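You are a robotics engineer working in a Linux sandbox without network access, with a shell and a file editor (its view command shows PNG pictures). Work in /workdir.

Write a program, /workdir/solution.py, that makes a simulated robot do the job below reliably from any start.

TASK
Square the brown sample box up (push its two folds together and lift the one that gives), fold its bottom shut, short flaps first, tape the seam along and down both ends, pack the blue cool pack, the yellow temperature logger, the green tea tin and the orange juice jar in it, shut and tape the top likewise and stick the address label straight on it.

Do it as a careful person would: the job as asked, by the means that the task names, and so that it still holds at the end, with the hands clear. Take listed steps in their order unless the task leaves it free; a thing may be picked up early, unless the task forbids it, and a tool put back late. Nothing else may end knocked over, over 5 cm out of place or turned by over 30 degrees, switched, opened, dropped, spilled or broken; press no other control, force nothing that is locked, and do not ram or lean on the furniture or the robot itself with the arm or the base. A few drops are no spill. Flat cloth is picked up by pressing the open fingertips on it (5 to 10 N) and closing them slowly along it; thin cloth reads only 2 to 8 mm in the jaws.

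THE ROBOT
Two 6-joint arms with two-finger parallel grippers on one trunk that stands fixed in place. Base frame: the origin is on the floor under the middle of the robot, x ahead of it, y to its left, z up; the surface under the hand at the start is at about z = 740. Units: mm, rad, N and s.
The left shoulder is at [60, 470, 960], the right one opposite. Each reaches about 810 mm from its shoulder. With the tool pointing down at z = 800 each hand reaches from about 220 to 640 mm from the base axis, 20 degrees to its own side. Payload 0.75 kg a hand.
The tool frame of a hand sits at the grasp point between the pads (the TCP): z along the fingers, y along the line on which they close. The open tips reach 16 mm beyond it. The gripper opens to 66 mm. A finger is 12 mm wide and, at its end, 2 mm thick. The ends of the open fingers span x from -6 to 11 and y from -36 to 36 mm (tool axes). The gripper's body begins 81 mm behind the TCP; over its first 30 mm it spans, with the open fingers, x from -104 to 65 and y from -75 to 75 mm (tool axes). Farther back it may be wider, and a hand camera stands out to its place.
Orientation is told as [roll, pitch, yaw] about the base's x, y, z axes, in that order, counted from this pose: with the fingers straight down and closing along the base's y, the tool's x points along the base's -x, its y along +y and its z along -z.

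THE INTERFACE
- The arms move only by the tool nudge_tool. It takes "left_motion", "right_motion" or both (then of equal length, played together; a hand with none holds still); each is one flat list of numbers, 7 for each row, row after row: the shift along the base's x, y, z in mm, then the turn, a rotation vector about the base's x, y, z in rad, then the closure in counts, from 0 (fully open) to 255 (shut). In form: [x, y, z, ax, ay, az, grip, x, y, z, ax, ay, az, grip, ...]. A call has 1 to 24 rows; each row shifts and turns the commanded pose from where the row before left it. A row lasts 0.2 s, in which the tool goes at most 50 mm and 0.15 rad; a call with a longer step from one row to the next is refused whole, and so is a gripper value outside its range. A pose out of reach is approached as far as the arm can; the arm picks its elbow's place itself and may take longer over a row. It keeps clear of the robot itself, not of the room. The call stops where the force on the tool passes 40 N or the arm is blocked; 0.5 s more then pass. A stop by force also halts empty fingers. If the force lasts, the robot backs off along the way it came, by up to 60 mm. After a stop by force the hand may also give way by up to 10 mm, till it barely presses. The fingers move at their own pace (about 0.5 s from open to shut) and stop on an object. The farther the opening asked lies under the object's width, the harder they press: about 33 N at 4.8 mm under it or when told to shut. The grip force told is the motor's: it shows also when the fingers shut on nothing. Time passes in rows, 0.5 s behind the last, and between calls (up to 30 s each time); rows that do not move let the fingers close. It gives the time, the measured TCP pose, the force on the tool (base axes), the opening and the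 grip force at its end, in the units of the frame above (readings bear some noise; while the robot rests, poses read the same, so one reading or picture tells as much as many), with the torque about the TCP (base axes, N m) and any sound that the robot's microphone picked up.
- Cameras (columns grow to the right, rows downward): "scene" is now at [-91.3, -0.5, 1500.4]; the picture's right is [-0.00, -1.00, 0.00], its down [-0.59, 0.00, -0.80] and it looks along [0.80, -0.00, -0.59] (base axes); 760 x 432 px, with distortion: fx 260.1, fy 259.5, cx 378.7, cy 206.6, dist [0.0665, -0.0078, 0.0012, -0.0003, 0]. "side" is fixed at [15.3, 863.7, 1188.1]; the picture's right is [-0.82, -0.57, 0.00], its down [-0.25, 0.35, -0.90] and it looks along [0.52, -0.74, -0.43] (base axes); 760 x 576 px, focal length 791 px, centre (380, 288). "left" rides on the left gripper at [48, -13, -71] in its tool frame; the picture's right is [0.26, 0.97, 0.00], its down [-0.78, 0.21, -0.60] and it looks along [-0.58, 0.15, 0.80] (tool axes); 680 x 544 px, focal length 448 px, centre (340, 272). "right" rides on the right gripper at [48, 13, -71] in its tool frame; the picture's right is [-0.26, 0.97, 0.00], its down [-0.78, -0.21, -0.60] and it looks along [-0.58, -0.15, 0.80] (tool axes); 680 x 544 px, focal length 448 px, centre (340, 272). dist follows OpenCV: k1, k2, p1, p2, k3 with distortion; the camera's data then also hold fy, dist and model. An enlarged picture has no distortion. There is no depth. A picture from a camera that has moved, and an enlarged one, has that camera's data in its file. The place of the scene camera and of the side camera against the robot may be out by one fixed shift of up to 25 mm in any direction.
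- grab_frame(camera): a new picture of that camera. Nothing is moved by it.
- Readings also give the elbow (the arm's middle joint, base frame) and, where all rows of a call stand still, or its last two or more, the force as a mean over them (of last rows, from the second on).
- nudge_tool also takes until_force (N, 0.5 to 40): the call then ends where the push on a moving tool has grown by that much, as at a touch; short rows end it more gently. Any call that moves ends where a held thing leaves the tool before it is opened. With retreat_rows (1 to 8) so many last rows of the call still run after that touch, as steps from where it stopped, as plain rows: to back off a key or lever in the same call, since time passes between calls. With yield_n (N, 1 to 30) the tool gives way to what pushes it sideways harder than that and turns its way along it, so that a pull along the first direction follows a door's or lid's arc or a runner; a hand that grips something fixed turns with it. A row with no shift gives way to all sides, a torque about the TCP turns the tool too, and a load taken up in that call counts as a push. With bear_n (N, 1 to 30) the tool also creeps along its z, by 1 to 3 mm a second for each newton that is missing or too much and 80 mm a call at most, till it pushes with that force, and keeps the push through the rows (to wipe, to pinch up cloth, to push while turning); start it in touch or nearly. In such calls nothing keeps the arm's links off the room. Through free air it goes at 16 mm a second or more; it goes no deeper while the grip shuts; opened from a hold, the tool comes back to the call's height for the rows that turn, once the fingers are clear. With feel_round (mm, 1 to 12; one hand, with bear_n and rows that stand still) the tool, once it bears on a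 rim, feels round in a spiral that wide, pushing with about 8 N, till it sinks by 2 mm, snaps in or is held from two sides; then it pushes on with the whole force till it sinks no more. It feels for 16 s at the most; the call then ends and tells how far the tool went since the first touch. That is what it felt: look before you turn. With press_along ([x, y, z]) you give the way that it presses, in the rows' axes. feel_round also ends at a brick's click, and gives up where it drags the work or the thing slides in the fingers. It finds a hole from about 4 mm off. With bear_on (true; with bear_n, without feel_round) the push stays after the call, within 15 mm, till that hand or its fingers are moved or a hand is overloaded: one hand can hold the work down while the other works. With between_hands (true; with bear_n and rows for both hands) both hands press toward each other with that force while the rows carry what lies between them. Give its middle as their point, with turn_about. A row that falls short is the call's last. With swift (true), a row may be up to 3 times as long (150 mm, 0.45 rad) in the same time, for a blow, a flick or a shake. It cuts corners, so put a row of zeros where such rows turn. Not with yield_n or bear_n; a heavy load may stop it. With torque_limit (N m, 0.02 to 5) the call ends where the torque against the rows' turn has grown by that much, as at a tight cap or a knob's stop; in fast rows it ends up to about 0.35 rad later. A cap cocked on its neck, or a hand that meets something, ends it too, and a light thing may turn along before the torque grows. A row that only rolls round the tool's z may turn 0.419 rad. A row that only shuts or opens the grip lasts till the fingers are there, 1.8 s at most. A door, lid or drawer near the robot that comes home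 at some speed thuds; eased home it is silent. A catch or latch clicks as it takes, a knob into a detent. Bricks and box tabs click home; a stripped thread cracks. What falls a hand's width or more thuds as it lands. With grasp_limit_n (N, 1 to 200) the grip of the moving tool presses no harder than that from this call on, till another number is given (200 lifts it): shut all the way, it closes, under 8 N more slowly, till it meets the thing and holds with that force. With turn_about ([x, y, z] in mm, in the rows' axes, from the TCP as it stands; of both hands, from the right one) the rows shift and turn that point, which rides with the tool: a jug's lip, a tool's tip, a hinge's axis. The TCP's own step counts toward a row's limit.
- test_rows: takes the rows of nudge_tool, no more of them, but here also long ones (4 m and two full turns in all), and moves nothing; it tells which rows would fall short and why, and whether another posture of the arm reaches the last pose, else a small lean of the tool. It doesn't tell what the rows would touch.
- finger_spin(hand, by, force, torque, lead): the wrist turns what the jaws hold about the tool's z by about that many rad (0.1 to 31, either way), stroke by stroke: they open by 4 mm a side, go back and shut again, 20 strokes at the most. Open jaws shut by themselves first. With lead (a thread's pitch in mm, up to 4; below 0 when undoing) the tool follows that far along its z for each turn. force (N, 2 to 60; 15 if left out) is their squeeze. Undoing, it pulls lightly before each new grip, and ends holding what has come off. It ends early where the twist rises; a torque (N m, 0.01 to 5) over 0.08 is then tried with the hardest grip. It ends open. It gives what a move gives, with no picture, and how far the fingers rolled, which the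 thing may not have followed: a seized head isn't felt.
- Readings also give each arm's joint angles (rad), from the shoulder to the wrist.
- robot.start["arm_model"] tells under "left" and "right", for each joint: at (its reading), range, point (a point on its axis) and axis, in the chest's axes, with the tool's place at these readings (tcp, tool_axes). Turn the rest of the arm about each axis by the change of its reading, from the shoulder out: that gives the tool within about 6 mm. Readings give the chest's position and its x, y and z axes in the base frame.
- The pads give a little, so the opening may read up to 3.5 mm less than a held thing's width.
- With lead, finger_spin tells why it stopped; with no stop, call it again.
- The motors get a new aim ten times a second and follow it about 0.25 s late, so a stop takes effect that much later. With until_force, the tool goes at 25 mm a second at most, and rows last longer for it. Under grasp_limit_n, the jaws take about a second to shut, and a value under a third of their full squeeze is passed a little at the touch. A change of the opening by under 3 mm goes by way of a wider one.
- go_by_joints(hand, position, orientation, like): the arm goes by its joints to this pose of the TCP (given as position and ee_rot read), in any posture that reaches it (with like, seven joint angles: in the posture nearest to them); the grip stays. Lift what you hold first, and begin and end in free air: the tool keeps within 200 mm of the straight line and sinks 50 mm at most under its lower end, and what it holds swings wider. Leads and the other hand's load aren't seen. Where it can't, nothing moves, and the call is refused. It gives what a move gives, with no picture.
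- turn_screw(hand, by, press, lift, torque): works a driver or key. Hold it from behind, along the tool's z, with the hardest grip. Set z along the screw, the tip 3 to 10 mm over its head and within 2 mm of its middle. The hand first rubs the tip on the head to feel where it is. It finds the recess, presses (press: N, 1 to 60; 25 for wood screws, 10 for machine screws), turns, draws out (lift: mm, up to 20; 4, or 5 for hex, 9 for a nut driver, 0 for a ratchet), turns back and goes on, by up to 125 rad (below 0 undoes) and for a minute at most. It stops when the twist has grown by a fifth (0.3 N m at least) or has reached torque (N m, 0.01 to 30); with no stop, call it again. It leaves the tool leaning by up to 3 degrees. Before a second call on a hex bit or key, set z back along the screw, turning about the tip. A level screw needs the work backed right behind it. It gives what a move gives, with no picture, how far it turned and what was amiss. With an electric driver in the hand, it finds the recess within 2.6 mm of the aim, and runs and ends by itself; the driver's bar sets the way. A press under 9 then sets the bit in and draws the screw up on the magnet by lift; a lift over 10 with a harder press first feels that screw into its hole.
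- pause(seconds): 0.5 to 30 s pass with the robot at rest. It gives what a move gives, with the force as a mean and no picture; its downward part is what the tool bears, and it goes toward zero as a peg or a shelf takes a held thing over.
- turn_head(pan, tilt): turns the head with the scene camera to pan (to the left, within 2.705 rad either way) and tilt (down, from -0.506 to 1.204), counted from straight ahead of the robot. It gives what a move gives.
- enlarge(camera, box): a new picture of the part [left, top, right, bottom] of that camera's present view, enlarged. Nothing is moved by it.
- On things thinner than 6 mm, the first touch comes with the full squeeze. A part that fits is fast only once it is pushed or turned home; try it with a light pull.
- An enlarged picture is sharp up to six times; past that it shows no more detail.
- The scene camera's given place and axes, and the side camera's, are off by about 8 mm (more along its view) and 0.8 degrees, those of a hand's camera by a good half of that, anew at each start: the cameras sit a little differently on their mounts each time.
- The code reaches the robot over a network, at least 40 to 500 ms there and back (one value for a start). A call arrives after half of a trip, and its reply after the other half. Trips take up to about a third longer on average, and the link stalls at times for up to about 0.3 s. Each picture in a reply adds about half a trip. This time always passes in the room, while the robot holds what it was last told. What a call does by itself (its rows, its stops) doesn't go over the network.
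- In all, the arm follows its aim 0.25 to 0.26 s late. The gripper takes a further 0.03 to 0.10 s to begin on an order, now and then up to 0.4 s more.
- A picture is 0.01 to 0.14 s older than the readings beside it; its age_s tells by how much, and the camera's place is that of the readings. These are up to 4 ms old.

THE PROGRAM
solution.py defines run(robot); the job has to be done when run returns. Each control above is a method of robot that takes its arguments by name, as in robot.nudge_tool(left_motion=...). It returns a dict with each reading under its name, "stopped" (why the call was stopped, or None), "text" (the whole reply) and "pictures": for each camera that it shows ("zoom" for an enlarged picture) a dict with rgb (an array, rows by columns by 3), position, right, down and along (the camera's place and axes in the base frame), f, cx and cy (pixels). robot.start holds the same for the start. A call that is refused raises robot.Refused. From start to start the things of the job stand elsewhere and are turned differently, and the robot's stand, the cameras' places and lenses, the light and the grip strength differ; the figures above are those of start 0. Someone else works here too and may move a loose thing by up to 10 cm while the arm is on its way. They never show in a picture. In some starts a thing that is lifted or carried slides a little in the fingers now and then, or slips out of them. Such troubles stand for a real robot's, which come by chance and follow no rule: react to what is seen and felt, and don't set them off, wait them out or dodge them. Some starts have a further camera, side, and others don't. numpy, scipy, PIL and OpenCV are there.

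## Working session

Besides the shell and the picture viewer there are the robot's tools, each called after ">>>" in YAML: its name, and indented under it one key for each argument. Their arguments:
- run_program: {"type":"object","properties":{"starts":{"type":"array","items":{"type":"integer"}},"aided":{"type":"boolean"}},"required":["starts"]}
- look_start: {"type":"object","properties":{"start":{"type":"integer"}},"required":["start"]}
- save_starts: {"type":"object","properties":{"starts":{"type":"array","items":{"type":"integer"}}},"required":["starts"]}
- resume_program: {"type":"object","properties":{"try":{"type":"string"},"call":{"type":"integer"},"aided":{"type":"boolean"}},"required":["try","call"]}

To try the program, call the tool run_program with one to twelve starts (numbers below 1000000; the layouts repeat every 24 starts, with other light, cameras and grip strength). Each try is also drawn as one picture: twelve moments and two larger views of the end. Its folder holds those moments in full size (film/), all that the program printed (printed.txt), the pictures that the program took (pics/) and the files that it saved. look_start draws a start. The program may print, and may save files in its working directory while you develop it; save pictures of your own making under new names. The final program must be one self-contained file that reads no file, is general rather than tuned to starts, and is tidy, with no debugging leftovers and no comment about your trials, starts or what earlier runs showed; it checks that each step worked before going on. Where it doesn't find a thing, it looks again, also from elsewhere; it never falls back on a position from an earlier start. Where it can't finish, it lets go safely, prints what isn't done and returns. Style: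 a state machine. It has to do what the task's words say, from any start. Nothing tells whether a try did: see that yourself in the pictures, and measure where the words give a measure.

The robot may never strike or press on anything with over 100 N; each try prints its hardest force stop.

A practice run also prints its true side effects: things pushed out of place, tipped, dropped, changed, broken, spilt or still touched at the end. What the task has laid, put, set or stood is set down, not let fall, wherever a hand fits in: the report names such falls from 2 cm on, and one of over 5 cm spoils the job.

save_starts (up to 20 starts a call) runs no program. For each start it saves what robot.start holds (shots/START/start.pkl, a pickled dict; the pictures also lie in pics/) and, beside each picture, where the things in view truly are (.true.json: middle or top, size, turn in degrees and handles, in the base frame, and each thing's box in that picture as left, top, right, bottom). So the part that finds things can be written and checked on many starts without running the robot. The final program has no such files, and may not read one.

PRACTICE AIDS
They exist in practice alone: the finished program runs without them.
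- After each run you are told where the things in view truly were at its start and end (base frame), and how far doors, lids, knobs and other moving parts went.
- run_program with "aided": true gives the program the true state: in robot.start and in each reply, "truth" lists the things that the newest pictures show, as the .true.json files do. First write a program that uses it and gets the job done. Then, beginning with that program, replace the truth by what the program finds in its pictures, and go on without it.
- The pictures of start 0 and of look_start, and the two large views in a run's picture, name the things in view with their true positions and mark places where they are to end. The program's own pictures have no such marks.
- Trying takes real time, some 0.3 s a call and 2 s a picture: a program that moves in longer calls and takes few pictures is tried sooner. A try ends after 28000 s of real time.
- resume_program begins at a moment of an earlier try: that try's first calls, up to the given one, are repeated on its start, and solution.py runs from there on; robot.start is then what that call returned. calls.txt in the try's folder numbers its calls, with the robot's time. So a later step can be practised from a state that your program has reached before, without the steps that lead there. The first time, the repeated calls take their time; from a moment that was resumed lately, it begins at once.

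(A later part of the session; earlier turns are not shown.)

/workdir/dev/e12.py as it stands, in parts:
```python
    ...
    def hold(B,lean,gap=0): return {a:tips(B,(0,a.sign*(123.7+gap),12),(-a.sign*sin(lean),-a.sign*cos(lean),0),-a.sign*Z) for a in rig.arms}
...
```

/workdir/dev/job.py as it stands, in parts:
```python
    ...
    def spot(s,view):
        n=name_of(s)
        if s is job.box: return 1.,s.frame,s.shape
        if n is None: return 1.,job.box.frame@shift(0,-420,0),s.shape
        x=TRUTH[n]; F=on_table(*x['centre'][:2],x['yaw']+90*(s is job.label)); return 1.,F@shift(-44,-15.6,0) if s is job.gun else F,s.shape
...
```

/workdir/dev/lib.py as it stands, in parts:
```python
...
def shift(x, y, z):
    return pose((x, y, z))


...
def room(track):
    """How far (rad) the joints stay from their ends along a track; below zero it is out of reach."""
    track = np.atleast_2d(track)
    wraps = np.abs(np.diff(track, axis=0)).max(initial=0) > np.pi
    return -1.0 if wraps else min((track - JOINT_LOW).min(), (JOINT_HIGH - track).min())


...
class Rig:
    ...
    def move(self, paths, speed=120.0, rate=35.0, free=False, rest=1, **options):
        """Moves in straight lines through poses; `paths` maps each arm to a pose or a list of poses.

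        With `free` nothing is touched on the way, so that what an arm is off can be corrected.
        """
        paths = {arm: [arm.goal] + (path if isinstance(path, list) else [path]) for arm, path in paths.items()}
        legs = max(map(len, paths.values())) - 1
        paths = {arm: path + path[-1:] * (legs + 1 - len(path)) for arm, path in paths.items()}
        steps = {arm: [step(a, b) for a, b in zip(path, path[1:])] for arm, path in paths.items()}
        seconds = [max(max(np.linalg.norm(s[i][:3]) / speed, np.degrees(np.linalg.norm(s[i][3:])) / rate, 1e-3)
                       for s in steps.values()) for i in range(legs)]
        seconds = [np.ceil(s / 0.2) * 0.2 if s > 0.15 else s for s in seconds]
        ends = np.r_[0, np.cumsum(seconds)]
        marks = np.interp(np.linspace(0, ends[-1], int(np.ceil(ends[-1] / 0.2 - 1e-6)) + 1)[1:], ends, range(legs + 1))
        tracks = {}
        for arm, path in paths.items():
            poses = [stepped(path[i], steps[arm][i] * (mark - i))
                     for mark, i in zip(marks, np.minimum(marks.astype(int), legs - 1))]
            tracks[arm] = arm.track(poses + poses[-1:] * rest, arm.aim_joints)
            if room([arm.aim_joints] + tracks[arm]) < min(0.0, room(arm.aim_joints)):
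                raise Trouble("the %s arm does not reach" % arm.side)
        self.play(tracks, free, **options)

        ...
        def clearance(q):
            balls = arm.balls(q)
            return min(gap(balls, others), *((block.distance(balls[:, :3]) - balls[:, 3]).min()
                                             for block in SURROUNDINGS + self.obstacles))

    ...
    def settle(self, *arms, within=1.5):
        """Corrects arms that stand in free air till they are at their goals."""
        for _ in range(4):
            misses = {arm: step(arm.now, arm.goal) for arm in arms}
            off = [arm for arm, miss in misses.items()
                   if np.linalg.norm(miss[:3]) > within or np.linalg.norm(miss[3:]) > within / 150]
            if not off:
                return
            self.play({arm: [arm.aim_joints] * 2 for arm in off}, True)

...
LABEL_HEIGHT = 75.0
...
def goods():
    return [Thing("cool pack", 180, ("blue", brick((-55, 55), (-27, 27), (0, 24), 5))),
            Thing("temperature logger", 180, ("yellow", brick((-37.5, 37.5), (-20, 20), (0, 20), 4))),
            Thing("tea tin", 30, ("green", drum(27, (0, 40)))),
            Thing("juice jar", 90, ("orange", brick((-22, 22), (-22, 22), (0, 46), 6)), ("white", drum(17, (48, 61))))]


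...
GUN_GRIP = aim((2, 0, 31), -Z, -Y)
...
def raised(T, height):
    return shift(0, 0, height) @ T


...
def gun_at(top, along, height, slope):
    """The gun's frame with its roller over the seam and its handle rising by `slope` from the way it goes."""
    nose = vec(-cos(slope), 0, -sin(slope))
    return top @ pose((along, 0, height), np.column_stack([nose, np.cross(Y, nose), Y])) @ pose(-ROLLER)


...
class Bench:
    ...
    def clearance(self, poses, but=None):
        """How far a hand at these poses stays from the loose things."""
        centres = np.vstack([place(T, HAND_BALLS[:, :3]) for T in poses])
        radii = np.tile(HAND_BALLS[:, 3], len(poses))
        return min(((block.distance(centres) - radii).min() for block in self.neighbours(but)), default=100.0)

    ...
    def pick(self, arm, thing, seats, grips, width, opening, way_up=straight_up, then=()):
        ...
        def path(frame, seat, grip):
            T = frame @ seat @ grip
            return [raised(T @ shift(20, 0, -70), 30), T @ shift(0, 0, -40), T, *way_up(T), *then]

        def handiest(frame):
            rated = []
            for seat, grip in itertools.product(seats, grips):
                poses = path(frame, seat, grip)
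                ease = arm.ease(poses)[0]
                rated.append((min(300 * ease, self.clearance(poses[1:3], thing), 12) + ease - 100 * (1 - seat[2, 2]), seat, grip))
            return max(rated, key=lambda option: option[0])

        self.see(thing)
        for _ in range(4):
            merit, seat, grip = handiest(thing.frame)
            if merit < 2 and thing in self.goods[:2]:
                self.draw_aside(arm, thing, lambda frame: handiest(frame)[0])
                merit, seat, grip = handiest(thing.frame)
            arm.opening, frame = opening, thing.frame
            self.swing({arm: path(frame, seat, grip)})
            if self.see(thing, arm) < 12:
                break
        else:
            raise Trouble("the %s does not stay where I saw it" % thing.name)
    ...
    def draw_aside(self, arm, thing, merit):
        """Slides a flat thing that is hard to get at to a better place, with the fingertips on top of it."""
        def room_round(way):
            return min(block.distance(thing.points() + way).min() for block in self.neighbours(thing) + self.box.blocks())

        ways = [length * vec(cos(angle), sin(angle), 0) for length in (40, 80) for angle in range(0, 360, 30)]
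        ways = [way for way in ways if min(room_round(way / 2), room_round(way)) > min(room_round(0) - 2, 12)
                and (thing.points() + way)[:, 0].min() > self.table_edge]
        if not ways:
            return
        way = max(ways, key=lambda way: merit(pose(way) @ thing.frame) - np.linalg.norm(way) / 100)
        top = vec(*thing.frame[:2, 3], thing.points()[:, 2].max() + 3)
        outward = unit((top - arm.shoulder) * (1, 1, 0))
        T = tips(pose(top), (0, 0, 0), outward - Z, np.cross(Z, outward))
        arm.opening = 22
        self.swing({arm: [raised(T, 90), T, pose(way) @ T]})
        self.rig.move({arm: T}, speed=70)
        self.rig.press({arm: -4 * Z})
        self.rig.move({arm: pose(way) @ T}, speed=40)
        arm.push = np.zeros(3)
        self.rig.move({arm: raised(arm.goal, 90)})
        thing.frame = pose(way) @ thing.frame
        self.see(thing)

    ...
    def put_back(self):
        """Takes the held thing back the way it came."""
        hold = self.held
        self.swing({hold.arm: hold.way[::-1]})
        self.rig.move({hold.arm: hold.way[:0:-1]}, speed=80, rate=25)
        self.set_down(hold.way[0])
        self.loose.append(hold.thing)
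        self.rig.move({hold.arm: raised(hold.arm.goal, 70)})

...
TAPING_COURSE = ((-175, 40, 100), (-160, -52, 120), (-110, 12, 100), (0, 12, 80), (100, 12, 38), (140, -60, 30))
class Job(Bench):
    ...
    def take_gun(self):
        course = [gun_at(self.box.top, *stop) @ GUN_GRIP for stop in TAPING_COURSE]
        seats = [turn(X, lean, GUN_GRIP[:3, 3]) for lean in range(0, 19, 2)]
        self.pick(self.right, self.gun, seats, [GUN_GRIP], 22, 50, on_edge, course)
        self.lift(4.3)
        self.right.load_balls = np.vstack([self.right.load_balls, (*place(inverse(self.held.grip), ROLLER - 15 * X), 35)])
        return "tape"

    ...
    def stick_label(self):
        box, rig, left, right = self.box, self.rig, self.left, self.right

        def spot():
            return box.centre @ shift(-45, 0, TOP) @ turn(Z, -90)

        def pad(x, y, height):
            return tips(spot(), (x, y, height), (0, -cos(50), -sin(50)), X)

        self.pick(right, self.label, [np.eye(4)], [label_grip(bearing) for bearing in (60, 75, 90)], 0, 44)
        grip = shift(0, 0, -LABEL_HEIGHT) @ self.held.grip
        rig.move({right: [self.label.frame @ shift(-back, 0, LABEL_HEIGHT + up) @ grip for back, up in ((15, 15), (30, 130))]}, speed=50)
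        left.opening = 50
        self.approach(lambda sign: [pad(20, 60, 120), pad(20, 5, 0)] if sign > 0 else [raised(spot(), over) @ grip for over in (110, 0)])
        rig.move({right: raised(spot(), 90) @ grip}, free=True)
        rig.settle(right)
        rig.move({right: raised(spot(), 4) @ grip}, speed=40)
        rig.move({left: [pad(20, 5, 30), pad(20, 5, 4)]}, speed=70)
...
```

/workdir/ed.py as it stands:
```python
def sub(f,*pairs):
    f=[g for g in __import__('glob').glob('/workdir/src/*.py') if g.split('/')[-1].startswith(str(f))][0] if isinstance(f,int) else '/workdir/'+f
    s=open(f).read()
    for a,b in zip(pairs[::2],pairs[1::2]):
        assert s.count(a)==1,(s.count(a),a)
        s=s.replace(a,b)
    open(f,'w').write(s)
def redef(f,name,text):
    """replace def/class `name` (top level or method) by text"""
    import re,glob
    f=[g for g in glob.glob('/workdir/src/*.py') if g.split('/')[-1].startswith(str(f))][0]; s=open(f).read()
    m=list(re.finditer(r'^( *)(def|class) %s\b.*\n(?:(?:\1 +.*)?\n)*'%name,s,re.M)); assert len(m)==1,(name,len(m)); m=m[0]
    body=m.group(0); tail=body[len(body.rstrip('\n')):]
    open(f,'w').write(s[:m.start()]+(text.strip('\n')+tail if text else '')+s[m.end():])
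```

```bash
cd /workdir && python3 - <<'E'
from ed import *
sub(60,"T, *way_up(T), *then]","T, *way_up(T), *(later @ grip for later in then)]",
"                rated.append((min(300 * ease, self.clearance(poses[1:3], thing), 12) + ease - 100 * (1 - seat[2, 2]), seat, grip))",
"""                wants = min(300 * (ease - 0.05), 0) + min(self.clearance(poses[1:3], thing) - 8, 0)
                rated.append((wants + ease - 100 * (1 - seat[2, 2]), seat, grip))""",
"if merit < 2 and thing","if merit < -9 and thing",
"[gun_at(self.box.top, *stop) @ GUN_GRIP for stop in TAPING_COURSE]","[gun_at(self.box.top, *stop) for stop in TAPING_COURSE]",
"for bearing in (60, 75, 90)], 0, 44)","for bearing in (45, 60, 75, 90)], 0, 44,\n                  then=[raised(spot(), over - LABEL_HEIGHT) for over in (110, 0)])")
E
./b dev/job.py && time ./dryall 4 6 11 21; grep -A8 "== pack" /tmp/dry/6/notes.txt | tail -8 | cut -c1-150
```

```text
6 jumps 6 ended in pack top call 205 DRY FAIL Trouble('the left arm does not reach') [('main', 1895), ('pack', 1717), ('pick', 1885), ('pick', 1307), ('swing', 1239), ('swing', 432)] [(np.float64(-0.01), array([ 0.1, 1.1, 0.5, -2.8, -1.6, 1.5]), array([ 0.1, 1.2, 0.6, -2.8, -1.4,
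21 jumps 2 ended in return_gun bottom call 136 DRY FAIL Trouble('the right arm does not reach') [('main', 1895), ('return_gun', 1671), ('put_back', 1390), ('move', 391)] [(np.float64(-0.01), array([ 0.4, 0.1, 2.5, -2.9, -0.5, 0.7]), array([ 0.4, -0.1, 2.4, -3. , -0.7, 0.7]), array([ 0.4, -0.
  180 see cool pack q 0.00 moved 0.0 [454. 355.] -19.0  true off [ 0.  0. 12.] yaw 0.0 tilt 0
  182 see cool pack q 0.00 moved 0.0 [454. 355.] -19.0  true off [ 0.  0. 12.] yaw 0.0 tilt 0
  188 see box q 0.00 moved 0.0 [396.  10.] 0.0 [ 90. -30. -30.   0.   0.] br[ 63.   38.  -50.5] ba[  88.  -130.   -40.5] le[ 58.   73.  -43.5] bw=178 
  190 held cool pack q 0.00 [ 0.  0.  0. -0. -0.  0.] w 54 true off [ 275.2  -62.9 -190.1] yaw -19.0 tilt 0
== pack top call 198 t 363 cpu 6
  199 see temperature logger q 0.00 moved 0.0 [681. 257.] 83.0  true off [ 0. -0. 10.] yaw 0.0 tilt 0
    202 press l 4N off [ 0.2  0.  -0.1] F [0.3 0.6 0.2]
  205 see temperature logger q 0.00 moved 0.0 [641.  326.3] 83.0  true off [-63.9 -48.1  10. ] yaw 0.0 tilt 0
real	0m20.644s
user	0m37.700s
sys	0m1.267s
```

```bash
cd /workdir && python3 - <<'E'
from ed import *
sub(20,"< min(0.0, room(arm.aim_joints)):","< min(0.0, room(arm.aim_joints)) - 0.025:")
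sub(60,'''        for _ in range(4):
            merit, seat, grip = handiest(thing.frame)
            if merit < -9 and thing in self.goods[:2]:
                self.draw_aside(arm, thing, lambda frame: handiest(frame)[0])
                merit, seat, grip = handiest(thing.frame)
''','''        for _ in range(4):
            for _ in range(2):
                if thing in self.goods[:2] and handiest(thing.frame)[0] < -9:
                    self.draw_aside(arm, thing, lambda frame: handiest(frame)[0])
            _, seat, grip = handiest(thing.frame)
''',"for length in (40, 80) for","for length in (45, 90) for",
"        self.rig.move({hold.arm: raised(hold.arm.goal, 70)})","        self.rig.move({hold.arm: raised(hold.way[0] @ shift(0, 0, -70), 30)})")
E
./b dev/job.py && time ./dryall 6 21
```

```text
real	0m13.976s
user	0m23.293s
sys	0m0.807s
```

>>> run_program:
  starts: [3,0,9,6]
  aided: true

```text
start 3: the program ran to its end; ended at 959 s after 471 calls; force stops 0; side effects: none; picture: runs/047_start3/film.png
truly, at the start (base frame, mm): brown sample box middle [415.0, 170.0, 742.0], turned -90.0 degrees; blue cool pack middle [585.0, 454.0, 752.0], turned 176.0 degrees; brown sample box inside top [370.0, 170.0, 828.0], turned -90.0 degrees; yellow temperature logger middle [416.0, 466.0, 750.0], turned -163.0 degrees; green tea tin middle [301.0, 328.0, 760.0], turned 100.0 degrees; orange juice jar middle [407.0, 358.0, 770.0], turned 14.0 degrees; address label middle [410.0, -390.0, 815.0], turned -90.0 degrees; brown sample box back bottom flap middle [321.0, 0.0, 752.0], turned to 0.0 degrees (shut 90.0, open 0.0); brown sample box back wall middle [415.0, 0.0, 752.0], turned to 178.0 degrees (shut 90.0, open 0.0); brown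 sample box back top flap middle [509.0, 0.0, 752.0], turned to 0.0 degrees (shut 90.0, open 0.0); brown sample box front bottom flap middle [321.0, 170.0, 742.0], turned to 0.0 degrees (shut 90.0, open 0.0); brown sample box left bottom flap middle [325.0, 205.0, 749.0], turned to 0.0 degrees (shut 90.0, open 0.0); brown sample box left wall middle [415.0, 205.0, 749.0], turned to 2.0 degrees (shut 90.0, open 0.0); red tape gun middle [424.0, -233.0, 769.0], turned 5.0 degrees; brown sample box front top flap middle [509.0, 170.0, 742.0], turned to 0.0 degrees (shut 90.0, open 0.0); brown sample box left top flap middle [505.0, 205.0, 749.0], turned to 0.0 degrees (shut 90.0, open 0.0)
truly, at the end (base frame, mm): brown sample box middle [438.0, 95.0, 792.0], turned -37.0 degrees; blue cool pack middle [390.0, 30.0, 759.0], turned 144.0 degrees; brown sample box inside top [386.0, 26.0, 748.0], turned -37.0 degrees; yellow temperature logger middle [394.0, 35.0, 781.0], turned 142.0 degrees; green tea tin middle [424.0, 70.0, 763.0], turned -99.0 degrees; orange juice jar middle [352.0, -16.0, 765.0], turned 139.0 degrees; address label middle [358.0, -10.0, 845.0], turned -129.0 degrees; label feeder middle [439.0, -388.0, 777.0], turned -91.0 degrees; red tape gun middle [439.0, -231.0, 769.0], turned 4.0 degrees
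truly, parts that move: brown sample box back bottom flap turns from 90 (shut) to 0 (open) degrees: 0 at the start, 0 to 90.4 on the way, 90 at the end; brown sample box back wall turns from 90 (shut) to 0 (open) degrees: 178 at the start, 45 to 178 on the way, 90.4 at the end; brown sample box back top flap turns from 90 (shut) to 0 (open) degrees: 0 at the start, -71.6 to 90.4 on the way, 90.3 at the end; brown sample box front bottom flap turns from 90 (shut) to 0 (open) degrees: 0 at the start, 0 to 90.4 on the way, 90 at the end; brown sample box left bottom flap turns from 90 (shut) to 0 (open) degrees: 0 at the start, 0 to 158.7 on the way, 89.7 at the end; brown sample box left wall turns from 90 (shut) to 0 (open) degrees: 2 at the start, 2 to 135 on the way, 89.6 at the end; brown sample box front top flap turns from 90 (shut) to 0 (open) degrees: 0 at the start, -69.5 to 90.3 on the way, 90.2 at the end; brown sample box left top flap turns from 90 (shut) to 0 (open) degrees: 0 at the start, 0 to 159.1 on the way, 90 at the end
ended in done top call 471
real 868 cpu 32

start 0: the program ran to its end; ended at 746 s after 436 calls; force stops 0; side effects: parcel back top is still touched; parcel front top is still touched; picture: runs/047_start0/film.png
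truly, at the start (base frame, mm): brown sample box middle [489.0, 138.0, 742.0], turned -100.0 degrees; blue cool pack middle [582.0, 355.0, 752.0], turned 25.0 degrees; brown sample box inside top [445.0, 146.0, 828.0], turned -100.0 degrees; yellow temperature logger middle [520.0, 529.0, 750.0], turned -2.0 degrees; green tea tin middle [444.0, 345.0, 760.0], turned -58.0 degrees; orange juice jar middle [375.0, 510.0, 770.0], turned 165.0 degrees; address label middle [561.0, -421.0, 815.0], turned -66.0 degrees; brown sample box back bottom flap middle [367.0, -13.0, 752.0], turned to 0.0 degrees (shut 90.0, open 0.0); brown sample box right bottom flap middle [364.0, -48.0, 745.0], turned to -0.0 degrees (shut 90.0, open 0.0); brown sample box back wall middle [459.0, -29.0, 752.0], turned to 178.0 degrees (shut 90.0, open 0.0); brown sample box back top flap middle [551.0, -45.0, 752.0], turned to 0.0 degrees (shut 90.0, open 0.0); brown sample box front bottom flap middle [396.0, 155.0, 742.0], turned to 0.0 degrees (shut 90.0, open 0.0); brown sample box left bottom flap middle [406.0, 189.0, 749.0], turned to 0.0 degrees (shut 90.0, open 0.0); brown sample box left wall middle [495.0, 173.0, 749.0], turned to 2.0 degrees (shut 90.0, open 0.0); brown sample box front top flap middle [581.0, 122.0, 742.0], turned to 0.0 degrees (shut 90.0, open 0.0); brown sample box left top flap middle [583.0, 157.0, 749.0], turned to 0.0 degrees (shut 90.0, open 0.0)
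truly, at the end (base frame, mm): brown sample box middle [461.0, 84.0, 792.0], turned -40.0 degrees; blue cool pack middle [402.0, 14.0, 759.0], turned -42.0 degrees; brown sample box inside top [405.0, 17.0, 748.0], turned -40.0 degrees; yellow temperature logger middle [402.0, 14.0, 781.0], turned -42.0 degrees; green tea tin middle [437.0, 63.0, 763.0], turned 117.0 degrees; orange juice jar middle [366.0, -29.0, 774.0], turned 145.0 degrees; address label middle [561.0, -421.0, 815.0], turned -66.0 degrees; brown sample box left top flap middle [345.0, 68.0, 839.0], turned to 90.0 degrees (shut 90.0, open 0.0); brown sample box back top flap middle [377.0, -16.0, 843.0], turned to 90.2 degrees (shut 90.0, open 0.0); brown sample box front top flap middle [434.0, 51.0, 843.0], turned to 90.3 degrees (shut 90.0, open 0.0); brown sample box left wall middle [312.0, 96.0, 792.0], turned to 90.0 degrees (shut 90.0, open 0.0); brown sample box left bottom flap middle [345.0, 68.0, 745.0], turned to 89.7 degrees (shut 90.0, open 0.0); brown sample box back wall middle [350.0, -49.0, 792.0], turned to 90.0 degrees (shut 90.0, open 0.0); brown sample box right top flap middle [466.0, -33.0, 839.0], turned to 90.0 degrees (shut 90.0, open 0.0); brown sample box back bottom flap middle [377.0, -16.0, 742.0], turned to 90.0 degrees (shut 90.0, open 0.0); brown sample box front bottom flap middle [434.0, 51.0, 742.0], turned to 90.0 degrees (shut 90.0, open 0.0)
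truly, parts that move: brown sample box back bottom flap turns from 90 (shut) to 0 (open) degrees: 0 at the start, -0.2 to 90.3 on the way, 90 at the end; brown sample box right bottom flap turns from 90 (shut) to 0 (open) degrees: -0 at the start, -0 to 158.6 on the way, 89.7 at the end; brown sample box back wall turns from 90 (shut) to 0 (open) degrees: 178 at the start, 45 to 178 on the way, 90 at the end; brown sample box back top flap turns from 90 (shut) to 0 (open) degrees: 0 at the start, -70 to 90.3 on the way, 90.2 at the end; brown sample box front bottom flap turns from 90 (shut) to 0 (open) degrees: 0 at the start, 0 to 90.3 on the way, 90 at the end; brown sample box left bottom flap turns from 90 (shut) to 0 (open) degrees: 0 at the start, 0 to 158.8 on the way, 89.7 at the end; brown sample box left wall turns from 90 (shut) to 0 (open) degrees: 2 at the start, 2 to 135 on the way, 90 at the end; brown sample box front top flap turns from 90 (shut) to 0 (open) degrees: 0 at the start, -59.8 to 90.3 on the way, 90.3 at the end
ended in take_gun top call 436
EXC Trouble('the right arm does not reach') [('main', 1895), ('take_gun', 1613), ('pick', 1307), ('swing', 1239), ('swing', 432)]
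real 676 cpu 29

start 9: the program ran to its end; ended at 764 s after 449 calls; force stops 0; side effects: parcel gun is still touched; picture: runs/047_start9/film.png
truly, at the start (base frame, mm): brown sample box middle [380.0, 17.0, 742.0], turned -94.0 degrees; blue cool pack middle [487.0, 307.0, 752.0], turned 177.0 degrees; brown sample box inside top [336.0, 20.0, 828.0], turned -94.0 degrees; yellow temperature logger middle [428.0, 439.0, 750.0], turned 36.0 degrees; green tea tin middle [298.0, 250.0, 760.0], turned 47.0 degrees; orange juice jar middle [451.0, 192.0, 770.0], turned 19.0 degrees; address label middle [454.0, -576.0, 815.0], turned -57.0 degrees; brown sample box back bottom flap middle [274.0, -146.0, 752.0], turned to 0.0 degrees (shut 90.0, open 0.0); brown sample box left wall middle [383.0, 52.0, 749.0], turned to 2.0 degrees (shut 90.0, open 0.0); brown sample box left bottom flap middle [293.0, 58.0, 749.0], turned to 0.0 degrees (shut 90.0, open 0.0); brown sample box back wall middle [368.0, -153.0, 752.0], turned to 178.0 degrees (shut 90.0, open 0.0); brown sample box front bottom flap middle [287.0, 24.0, 742.0], turned to 0.0 degrees (shut 90.0, open 0.0); brown sample box left top flap middle [472.0, 45.0, 749.0], turned to 0.0 degrees (shut 90.0, open 0.0); brown sample box front top flap middle [474.0, 10.0, 742.0], turned to 0.0 degrees (shut 90.0, open 0.0); brown sample box back top flap middle [461.0, -160.0, 752.0], turned to 0.0 degrees (shut 90.0, open 0.0)
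truly, at the end (base frame, mm): brown sample box middle [446.0, 85.0, 792.0], turned -40.0 degrees; blue cool pack middle [394.0, 22.0, 759.0], turned 141.0 degrees; brown sample box inside top [391.0, 19.0, 748.0], turned -40.0 degrees; yellow temperature logger middle [398.0, 25.0, 781.0], turned 142.0 degrees; green tea tin middle [425.0, 66.0, 763.0], turned -152.0 degrees; orange juice jar middle [360.0, -25.0, 765.0], turned -38.0 degrees; address label middle [454.0, -576.0, 815.0], turned -57.0 degrees; brown sample box front top flap middle [419.0, 52.0, 843.0], turned to 90.3 degrees (shut 90.0, open 0.0); red tape gun middle [210.0, 164.0, 877.0], turned -43.0 degrees; brown sample box right top flap middle [452.0, -32.0, 839.0], turned to 90.0 degrees (shut 90.0, open 0.0); brown sample box left top flap middle [331.0, 69.0, 839.0], turned to 90.0 degrees (shut 90.0, open 0.0); brown sample box back top flap middle [363.0, -15.0, 843.0], turned to 90.2 degrees (shut 90.0, open 0.0); brown sample box front bottom flap middle [419.0, 52.0, 742.0], turned to 90.0 degrees (shut 90.0, open 0.0); brown sample box right wall middle [485.0, -59.0, 792.0], turned to 89.9 degrees (shut 90.0, open 0.0); brown sample box right bottom flap middle [452.0, -32.0, 745.0], turned to 89.8 degrees (shut 90.0, open 0.0); brown sample box left bottom flap middle [331.0, 69.0, 745.0], turned to 89.8 degrees (shut 90.0, open 0.0)
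truly, parts that move: brown sample box back bottom flap turns from 90 (shut) to 0 (open) degrees: 0 at the start, 0 to 90.4 on the way, 90 at the end; brown sample box left wall turns from 90 (shut) to 0 (open) degrees: 2 at the start, 2 to 134.4 on the way, 89.9 at the end; brown sample box left bottom flap turns from 90 (shut) to 0 (open) degrees: 0 at the start, 0 to 159.1 on the way, 89.8 at the end; brown sample box back wall turns from 90 (shut) to 0 (open) degrees: 178 at the start, 45.6 to 178 on the way, 90.1 at the end; brown sample box front bottom flap turns from 90 (shut) to 0 (open) degrees: 0 at the start, 0 to 90.4 on the way, 90 at the end; brown sample box left top flap turns from 90 (shut) to 0 (open) degrees: 0 at the start, 0 to 158.9 on the way, 90 at the end; brown sample box front top flap turns from 90 (shut) to 0 (open) degrees: 0 at the start, -67.5 to 90.3 on the way, 90.3 at the end; brown sample box back top flap turns from 90 (shut) to 0 (open) degrees: 0 at the start, -70.6 to 90.4 on the way, 90.2 at the end
ended in tape top call 449
EXC Trouble('the arm was stopped: stopped in row 9 (right hand): the arm was blocked; the commanded pose is now th [('main', 1895), ('tape', 1665), ('_r', 1868), ('roll', 1625), ('move', 392), ('_p', 1807), ('play', 364)]
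real 725 cpu 34

start 6: the program ran to its end; ended at 432 s after 225 calls; force stops 0; side effects: none; picture: runs/047_start6/film.png
truly, at the start (base frame, mm): brown sample box middle [459.0, 48.0, 742.0], turned -82.0 degrees; blue cool pack middle [454.0, 355.0, 752.0], turned -19.0 degrees; brown sample box inside top [415.0, 41.0, 828.0], turned -82.0 degrees; yellow temperature logger middle [681.0, 257.0, 750.0], turned -97.0 degrees; green tea tin middle [332.0, 302.0, 760.0], turned 48.0 degrees; orange juice jar middle [561.0, 248.0, 770.0], turned 8.0 degrees; address label middle [420.0, -567.0, 815.0], turned -94.0 degrees; brown sample box back bottom flap middle [391.0, -134.0, 752.0], turned to 0.0 degrees (shut 90.0, open 0.0); brown sample box front bottom flap middle [366.0, 34.0, 742.0], turned to 0.0 degrees (shut 90.0, open 0.0); brown sample box back wall middle [484.0, -120.0, 752.0], turned to 178.0 degrees (shut 90.0, open 0.0); brown sample box left bottom flap middle [365.0, 69.0, 749.0], turned to 0.0 degrees (shut 90.0, open 0.0); brown sample box left wall middle [454.0, 83.0, 749.0], turned to 2.0 degrees (shut 90.0, open 0.0); brown sample box back top flap middle [577.0, -107.0, 752.0], turned to 0.0 degrees (shut 90.0, open 0.0); brown sample box front top flap middle [552.0, 62.0, 742.0], turned to 0.0 degrees (shut 90.0, open 0.0); brown sample box left top flap middle [543.0, 96.0, 749.0], turned to 0.0 degrees (shut 90.0, open 0.0); red tape gun middle [526.0, -359.0, 769.0], turned 15.0 degrees
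truly, at the end (base frame, mm): brown sample box middle [411.0, 9.0, 887.0], turned -92.0 degrees; blue cool pack middle [454.0, 355.0, 752.0], turned -19.0 degrees; brown sample box inside top [369.0, 11.0, 799.0], turned -92.0 degrees; yellow temperature logger middle [681.0, 257.0, 750.0], turned -97.0 degrees; green tea tin middle [332.0, 302.0, 760.0], turned 48.0 degrees; orange juice jar middle [561.0, 248.0, 770.0], turned 8.0 degrees; address label middle [420.0, -567.0, 815.0], turned -94.0 degrees; brown sample box left wall middle [345.0, 132.0, 834.0], turned to 88.9 degrees (shut 90.0, open 0.0); brown sample box right wall middle [338.0, -112.0, 834.0], turned to 88.9 degrees (shut 90.0, open 0.0); brown sample box right top flap middle [284.0, -110.0, 906.0], turned to -0.0 degrees (shut 90.0, open 0.0); brown sample box left top flap middle [291.0, 133.0, 906.0], turned to -0.0 degrees (shut 90.0, open 0.0); brown sample box left bottom flap middle [374.0, 88.0, 797.0], turned to 88.3 degrees (shut 90.0, open 0.0); brown sample box right bottom flap middle [368.0, -70.0, 796.0], turned to 88.3 degrees (shut 90.0, open 0.0); brown sample box back wall middle [272.0, 10.0, 782.0], turned to 91.1 degrees (shut 90.0, open 0.0); brown sample box back top flap middle [216.0, 12.0, 857.0], turned to 0.9 degrees (shut 90.0, open 0.0); brown sample box back bottom flap middle [346.0, 8.0, 742.0], turned to 52.9 degrees (shut 90.0, open 0.0)
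truly, parts that move: brown sample box back bottom flap turns from 90 (shut) to 0 (open) degrees: 0 at the start, 0 to 90.4 on the way, 52.9 at the end; brown sample box front bottom flap turns from 90 (shut) to 0 (open) degrees: 0 at the start, 0 to 90.4 on the way, 52.1 at the end; brown sample box back wall turns from 90 (shut) to 0 (open) degrees: 178 at the start, 45 to 178 on the way, 91.1 at the end; brown sample box left bottom flap turns from 90 (shut) to 0 (open) degrees: 0 at the start, 0 to 158.8 on the way, 88.3 at the end; brown sample box left wall turns from 90 (shut) to 0 (open) degrees: 2 at the start, 2 to 135 on the way, 88.9 at the end; brown sample box back top flap turns from 90 (shut) to 0 (open) degrees: 0 at the start, -1.6 to 2.1 on the way, 0.9 at the end; brown sample box front top flap turns from 90 (shut) to 0 (open) degrees: 0 at the start, -0.4 to 3.5 on the way, -0.4 at the end; brown sample box left top flap turns from 90 (shut) to 0 (open) degrees: 0 at the start, 0 to 0 on the way, -0 at the end
ended in spread_flaps top call 225
EXC Trouble('the arm was stopped: out of reach') [('main', 1895), ('spread_flaps', 1695), ('bring_box', 1410), ('carry', 1272), ('follow', 1256), ('move', 392), ('_p', 1807), ('play', 364)]
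real 428 cpu 26
```

View /workdir/runs/047_start3/film.png

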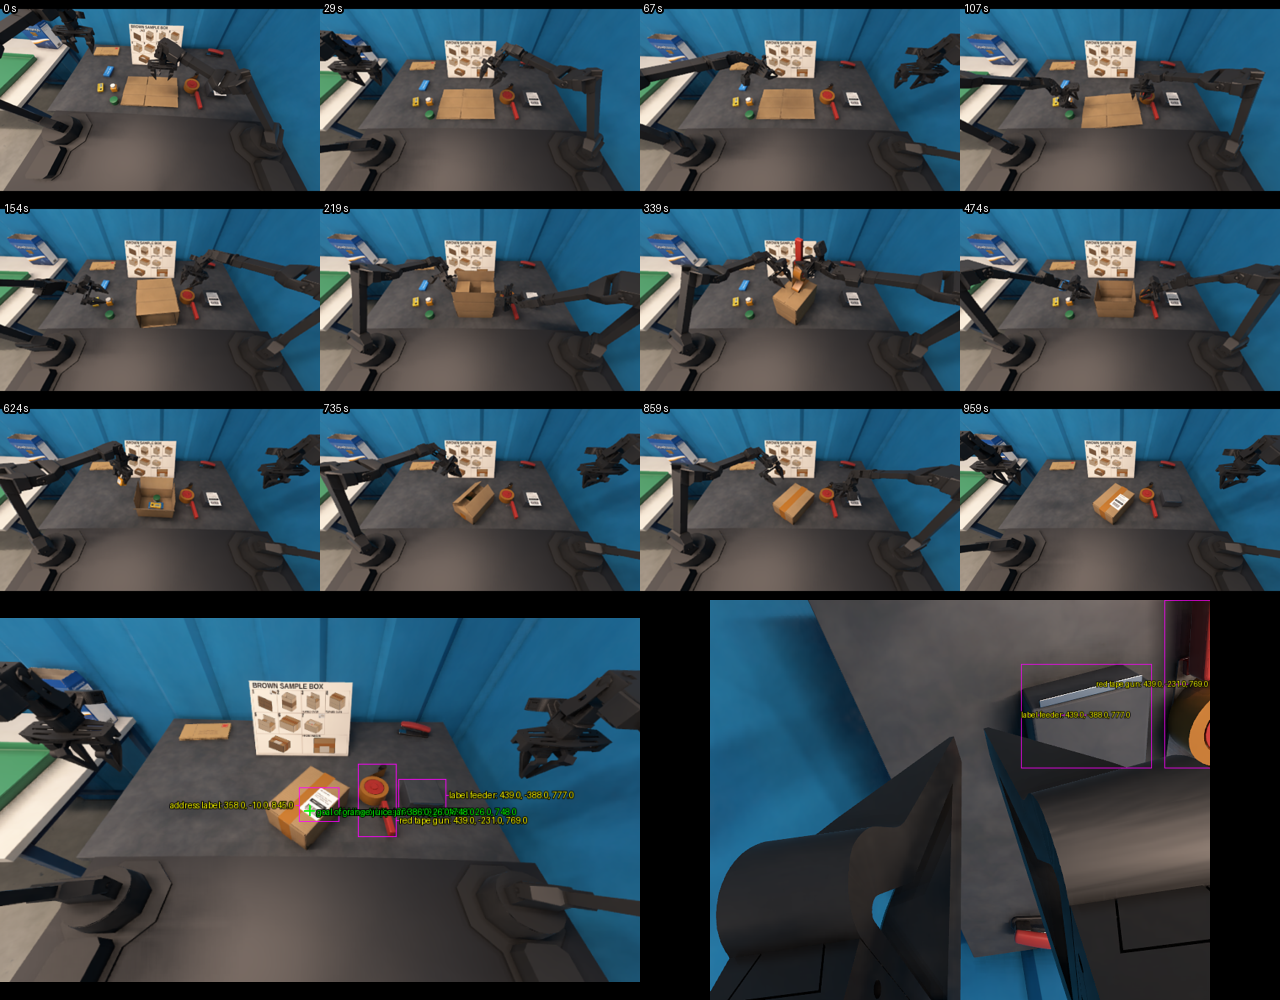

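```bash
cd /workdir && for s in 3 6; do echo "--- $s"; awk '/== take_gun/,/== check_tape/' runs/047_start$s/notes.txt | grep -v "^  ! .*heard" | cut -c1-130 | head -$((s==3?60:30)); grep -c heard runs/047_start$s/notes.txt; done
```

```text
--- 3
== take_gun bottom call 137 t 280 cpu 17
  138 see tape gun q 0.89 moved 0.4 [ 376.9 -249. ] 5.2  no truth
  142 see tape gun q 0.63 moved 2.2 [ 379.1 -248.8] 5.2  true off [-4.6  0.   0. ] [-4.7 -0.   0. ] tilt 0
== tape bottom call 147 t 301 cpu 18
  149 held tape gun q 0.01 [-3.2  0.2  0.7  0.   6.8 -0. ] w 21.8 true off [-3.4  1.9  1.4] [-3.2  1.4  3.9] tilt 99
    150 roll [-160  -52  120]  -> [-161.1    1.3  -48. ] w 21.8 q4 -0.77
    155 roll [-135.7  -52.   120. ]  -> [-136.7    0.3  -59.4] w 21.8 q4 -0.74
    156 press r 8N off [-6.   5.5 -4. ] F [13.2  0.3 -6.8]
    157 roll [-135.7    0.   115. ] (7.5, 0) -> [-122.3   -1.    -6. ] w 22.7 q4 -0.65
    158 roll [-114   20  100]  -> [-110.4    0.5   18.3] w 22.0 q4 -0.48
    159 roll [-112   12  100] (0, -5) -> [-105.2    0.7   14.9] w 22.0 q4 -0.49
    160 roll [-15  12  85] (1, -5) -> [-6.8 -0.2 14.4] w 22.0 q4 -0.25
    164 press l 12N off [-1.1 -4.9 -1.7] F [-3.3  2.5 22.1]
    166 roll [100  12  38] (0, -5) -> [103.7   4.5   0.2] w 22.6 q4 -0.74
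    167 roll [121.7   8.2  32. ] (0, -5) -> [124.5   4.5  -1.7] w 22.6 q4 -0.81
    168 roll [141.7  -1.8  30. ]  -> [148.6   4.3  -8.8] w 21.7 q4 -0.84
    169 roll [136.7 -19.8  30. ]  -> [144.3   4.4 -26.4] w 21.7 q4 -0.86
    170 roll [129.9 -13.8  30. ]  -> [141.7   1.6 -26.6] w 21.7 q4 -0.84
    171 roll [125.3  -7.7  30. ]  -> [140.1   2.3 -21.2] w 21.7 q4 -0.83
    172 roll [121.3  -7.7  30. ]  -> [139.6   1.2 -20.8] w 21.7 q4 -0.82
    173 press r 8N off [ 0.7  2.6 -7.5] F [-4.7 12.1 -6.5]
    174 roll [122.3 -51.7  30. ] (-7.5, 0) -> [118.9   0.3 -55. ] w 24.2 q4 -0.88
    175 roll [150 100  75]  -> [156.9   1.7  93.9] w 22.5 q4 -0.47
== return_gun bottom call 177 t 369 cpu 19
== check_tape bottom call 184 t 386 cpu 19
== take_gun top call 378 t 753 cpu 29
  379 see tape gun q 0.87 moved 6.5 [ 384.9 -246.2] 4.9  no truth
  383 see tape gun q 0.56 moved 1.2 [ 386.1 -246.1] 4.9  true off [-3.7  0.5  0. ] [-3.7 -0.2  0. ] tilt 0
== tape top call 388 t 774 cpu 29
  390 held tape gun q 0.00 [-1.9  0.3  1.  -0.   7.6  0. ] w 21.6 true off [-3.8  1.3  1.2] [-3.5  0.7  2. ] tilt 99
    391 roll [-160  -52  120]  -> [-163.3   -1.   -48.3] w 21.6 q4 -0.81
    396 roll [-135.7  -52.   120. ]  -> [-136.6    3.6  -61.3] w 21.6 q4 -0.80
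    397 press r 7N off [-9.9  5.1 -4.7] F [ 9.4 -1.4 -7. ]
    398 roll [-135.7    0.   115. ] (7.5, 0) -> [-118.6    2.6   -5.6] w 22.7 q4 -0.69
    399 roll [-114   20  100]  -> [-108.3    1.9   18.9] w 21.8 q4 -0.52
    400 roll [-112   12  100] (0, -5) -> [-104.     2.4   13.3] w 22.0 q4 -0.55
    401 roll [-15  12  85] (1, -5) -> [-4.3  1.1 14.4] w 21.8 q4 -0.45
    405 press l 12N off [-0.7 -3.1 -1. ] F [-7.1  5.6 21.7]
    407 roll [100  12  38] (0, -5) -> [105.2   5.8  -1.3] w 23.0 q4 -0.86
    408 roll [121.7   6.7  32. ] (0, -5) -> [125.8   6.1  -3.5] w 23.0 q4 -0.91
    409 roll [141.7  -3.3  30. ]  -> [151.    5.  -11.2] w 21.7 q4 -0.93
    410 roll [136.7 -21.3  30. ]  -> [145.3   3.7 -27. ] w 21.7 q4 -0.94
    411 roll [128.9 -16.2  30. ]  -> [140.7   3.6 -30.4] w 21.7 q4 -0.93
    412 roll [125.4  -8.   30. ]  -> [139.7   3.4 -24.2] w 21.7 q4 -0.92
    413 roll [122.6  -5.4  30. ]  -> [139.4   4.  -20.8] w 21.7 q4 -0.92
    414 roll [118.6  -5.4  30. ]  -> [138.8   4.8 -21.9] w 21.7 q4 -0.92
    415 press r 8N off [ -3.9  -0.1 -13.1] F [-4.5 11.5 -6.3]
    416 roll [119.6 -49.4  30. ] (-7.5, 0) -> [117.7   4.1 -55.8] w 23.9 q4 -0.96
    417 roll [150 100  75]  -> [160.7   3.4  92.9] w 22.6 q4 -0.55
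== return_gun top call 419 t 843 cpu 30
== check_tape top call 426 t 859 cpu 30
19
--- 6
== take_gun bottom call 123 t 233 cpu 17
  124 see tape gun q 0.92 moved 0.2 [ 486.7 -383.6] 15.4  no truth
  128 see tape gun q 0.56 moved 2.1 [ 488.5 -383.9] 15.1  true off [-1.9 -0.1  0. ] [-1.7 -1.6  0. ] tilt 0
== tape bottom call 133 t 253 cpu 17
  135 held tape gun q 0.01 [0. 0. 0. 0. 0. 0.] w 21.9 true off [-3.8  2.2 -8.8] [-1.8  2.3 10. ] tilt 102
    136 roll [-160  -52  120]  -> [-161.9   -1.   -47.4] w 21.9 q4 -0.82
    141 roll [-135.7  -52.   120. ]  -> [-137.8    2.3  -64.9] w 21.9 q4 -0.80
    142 press r 7N off [-11.6   7.5  -8.8] F [11.6  0.5 -7.7]
    143 roll [-135.7    0.   115. ] (7.5, 0) -> [-116.5   -1.1   -7.9] w 23.5 q4 -0.71
    144 roll [-114   20  100]  -> [-116.9    1.6   18.2] w 22.0 q4 -0.57
    145 roll [-112   12  100] (0, -5) -> [-104.4    2.5    6.6] w 23.2 q4 -0.60
    146 roll [-15  12  85] (1, -5) -> [-3.1  1.6  9.4] w 23.3 q4 -0.43
    150 press l 12N off [ 0.3 -3.6 -1.9] F [-6.9  4.7 19.4]
    152 roll [100  12  38] (0, -5) -> [107.3   4.   -8. ] w 23.7 q4 -0.71
    153 roll [121.7  -0.   32. ] (0, -5) -> [126.5   3.3 -14.6] w 24.1 q4 -0.78
    154 roll [141.7 -10.   30. ]  -> [150.1   1.9 -21.4] w 21.9 q4 -0.81
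    155 roll [136.7 -28.   30. ]  -> [144.8   2.6 -38. ] w 21.9 q4 -0.84
    156 roll [129.4 -19.   30. ]  -> [138.7   1.8 -35. ] w 21.9 q4 -0.81
    157 roll [127.6 -12.7  30. ]  -> [138.1   1.5 -29.5] w 21.9 q4 -0.80
    158 roll [123.6 -12.7  30. ]  -> [137.9   2.3 -29.5] w 21.9 q4 -0.80
    159 press r 8N off [  3.7  -1.  -11.3] F [-3.1  8.7 -7.1]
    160 roll [124.6 -56.7  30. ] (-7.5, 0) -> [117.    0.3 -62.5] w 24.0 q4 -0.88
    161 roll [150 100  75]  -> [158.5   1.6  89.2] w 23.8 q4 -0.40
== return_gun bottom call 163 t 315 cpu 18
== check_tape bottom call 173 t 338 cpu 18
0
```

```bash
cd /workdir && f() { ./gp $1 $2 $3 | sed 's/roller read.*true/true/' | cut -c1-150; }; f 047_3 143 150; f 047_6 129 136; f 047_6 141 146;  f 047_6 152 153; for s in 0 9; do grep "held tape" runs/047_start$s/notes.txt | cut -c1-140; grep -c heard runs/047_start$s/notes.txt; done; ./fv 047_3:149 047_6:135,128
```

```text
143 handle off [ -5.4  -0.9 -39.8] pitch -2.3 yaw -0.1 tilt 0 true [-308.7  141.1 -175.7] F [-1.2 -2.4  2.8] w 49.8 
144 handle off [-4.3 -0.3  1.2] pitch -2.0 yaw -0.2 tilt 0 true [-308.7  141.2 -175.7] F [2.9 4.8 3.3] w 49.8 
145 handle off [-4.7  1.5  1.5] pitch -0.2 yaw -0.5 tilt 7 true [-309.1  141.3 -167.5] F [1.5 3.9 2. ] w 22.4 
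146 handle off [-1.6 -0.3 10.2] pitch -8.1 yaw 0.5 tilt 80 true [-316.1  156.5  -42.9] F [-3.6 -3.7 -9.6] w 21.8 
147 handle off [-1.5 -0.4 10.1] pitch -8.1 yaw 0.5 tilt 80 true [-316.1  156.5  -42.9] F [-3.2 -3.7 -7.5] w 21.8 
148 handle off [-2.4  1.5 11. ] pitch -8.3 yaw 0.3 tilt 99 true [-180.   -24.8   51.8] F [ 4.   7.7 -5. ] w 21.8 
150 handle off [-1.9  1.4 11.8] pitch -8.7 yaw 0.1 tilt 91 true [-164.4   -1.8  -46.7] F [ 6.7  8.4 -4.1] w 21.8 
129 handle off [ -1.   -2.5 -40.1] pitch -1.8 yaw 0.7 tilt 0 true [-437.1  169.2 -173.2] F [-0.4 -0.6  3. ] w 49.5 
130 handle off [-1.7 -2.1  0.3] pitch -1.8 yaw 0.7 tilt 0 true [-437.1  169.2 -173. ] F [-0.2  0.3  2.4] w 49.5 
131 handle off [-2.2  1.6 -0. ] pitch -1.2 yaw -0.4 tilt 2 true [-438.1  171.3 -170.7] F [-2.   0.9  7.9] w 23.5 
132 handle off [ 1.6  0.8 11.6] pitch -12.0 yaw -0.0 tilt 78 true [-441.9  177.2  -48.9] F [-7.3 -2.2 -8.2] w 21.9 
133 handle off [ 1.7  0.6 11.6] pitch -12.0 yaw -0.0 tilt 78 true [-441.9  177.2  -48.9] F [-5.4 -2.2 -7.9] w 21.9 
134 handle off [-2.1  2.7 10.2] pitch -11.7 yaw 0.2 tilt 102 true [-179.4  -36.9   55.9] F [ 2.6  5.7 -3.6] w 21.9 
136 handle off [-2.9  2.  10.5] pitch -12.0 yaw 0.2 tilt 100 true [-167.5  -37.9  -42. ] F [ 5.5  5.7 -1.8] w 21.9 
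141 handle off [-2.7  2.7 10.3] pitch -11.8 yaw -0.2 tilt 99 true [-142.5  -33.7  -60.2] F [-7.2 -6.8 -7.7] w 21.9 
142 handle off [-1.5 -4.4  9.6] pitch -12.0 yaw 7.2 tilt 99 true [-143.6  -37.9  -71.7] F [-9.5 -6.7 -7.7] w 23.4 
143 handle off [-0.7 -5.1  9.8] pitch -11.4 yaw 8.2 tilt 99 true [-141.1  -36.9  -19.9] F [-4.5  0.  -9. ] w 23.5 
144 handle off [ 0.8  1.3 10.5] pitch -12.1 yaw 1.1 tilt 101 true [-123.3  -35.4   20.3] F [-6.5 -6.7 -1.2] w 22.0 
145 handle off [ 0.5  8.4 11.2] pitch -12.4 yaw -6.6 tilt 102 true [-89.1 -34.2  19.8] F [-2.  -0.6  6.7] w 23.2 
146 handle off [ 0.7  9.2 12.4] pitch -12.9 yaw -7.9 tilt 103 true [ 18.9 -35.6  19.7] F [-1.9 -6.4  5.1] w 23.3 
152 handle off [-1.3 -6.9 12. ] pitch -12.1 yaw 8.9 tilt 97 true [ 90.6 -31.9  15.6] F [-4.8  6.1  0.3] w 23.7 
153 handle off [-0.8 -8.5 12.1] pitch -11.5 yaw 10.5 tilt 95 true [109.5 -30.1  14.5] F [-4.9  5.   2.2] w 24.1 
  143 held tape gun q 0.40 [ 1.7  0.2  1.1  0.   2.  -0. ] w 21.7 true off [-2.9  0.3  3.1] [-3.   1.8  4.7] tilt 94
9
  151 held tape gun q 0.11 [-6.5  0.3  1.3 -0.   8.7 -0. ] w 21.7 true off [-4.8  0.7  2.1] [-4.8  0.4  2.2] tilt 99
  419 held tape gun q 0.01 [-5.8  0.5  1.4  0.   8.3 -0. ] w 21.7 true off [-4.5  1.9  2.3] [-4.3  1.   2. ] tilt 99
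18
```

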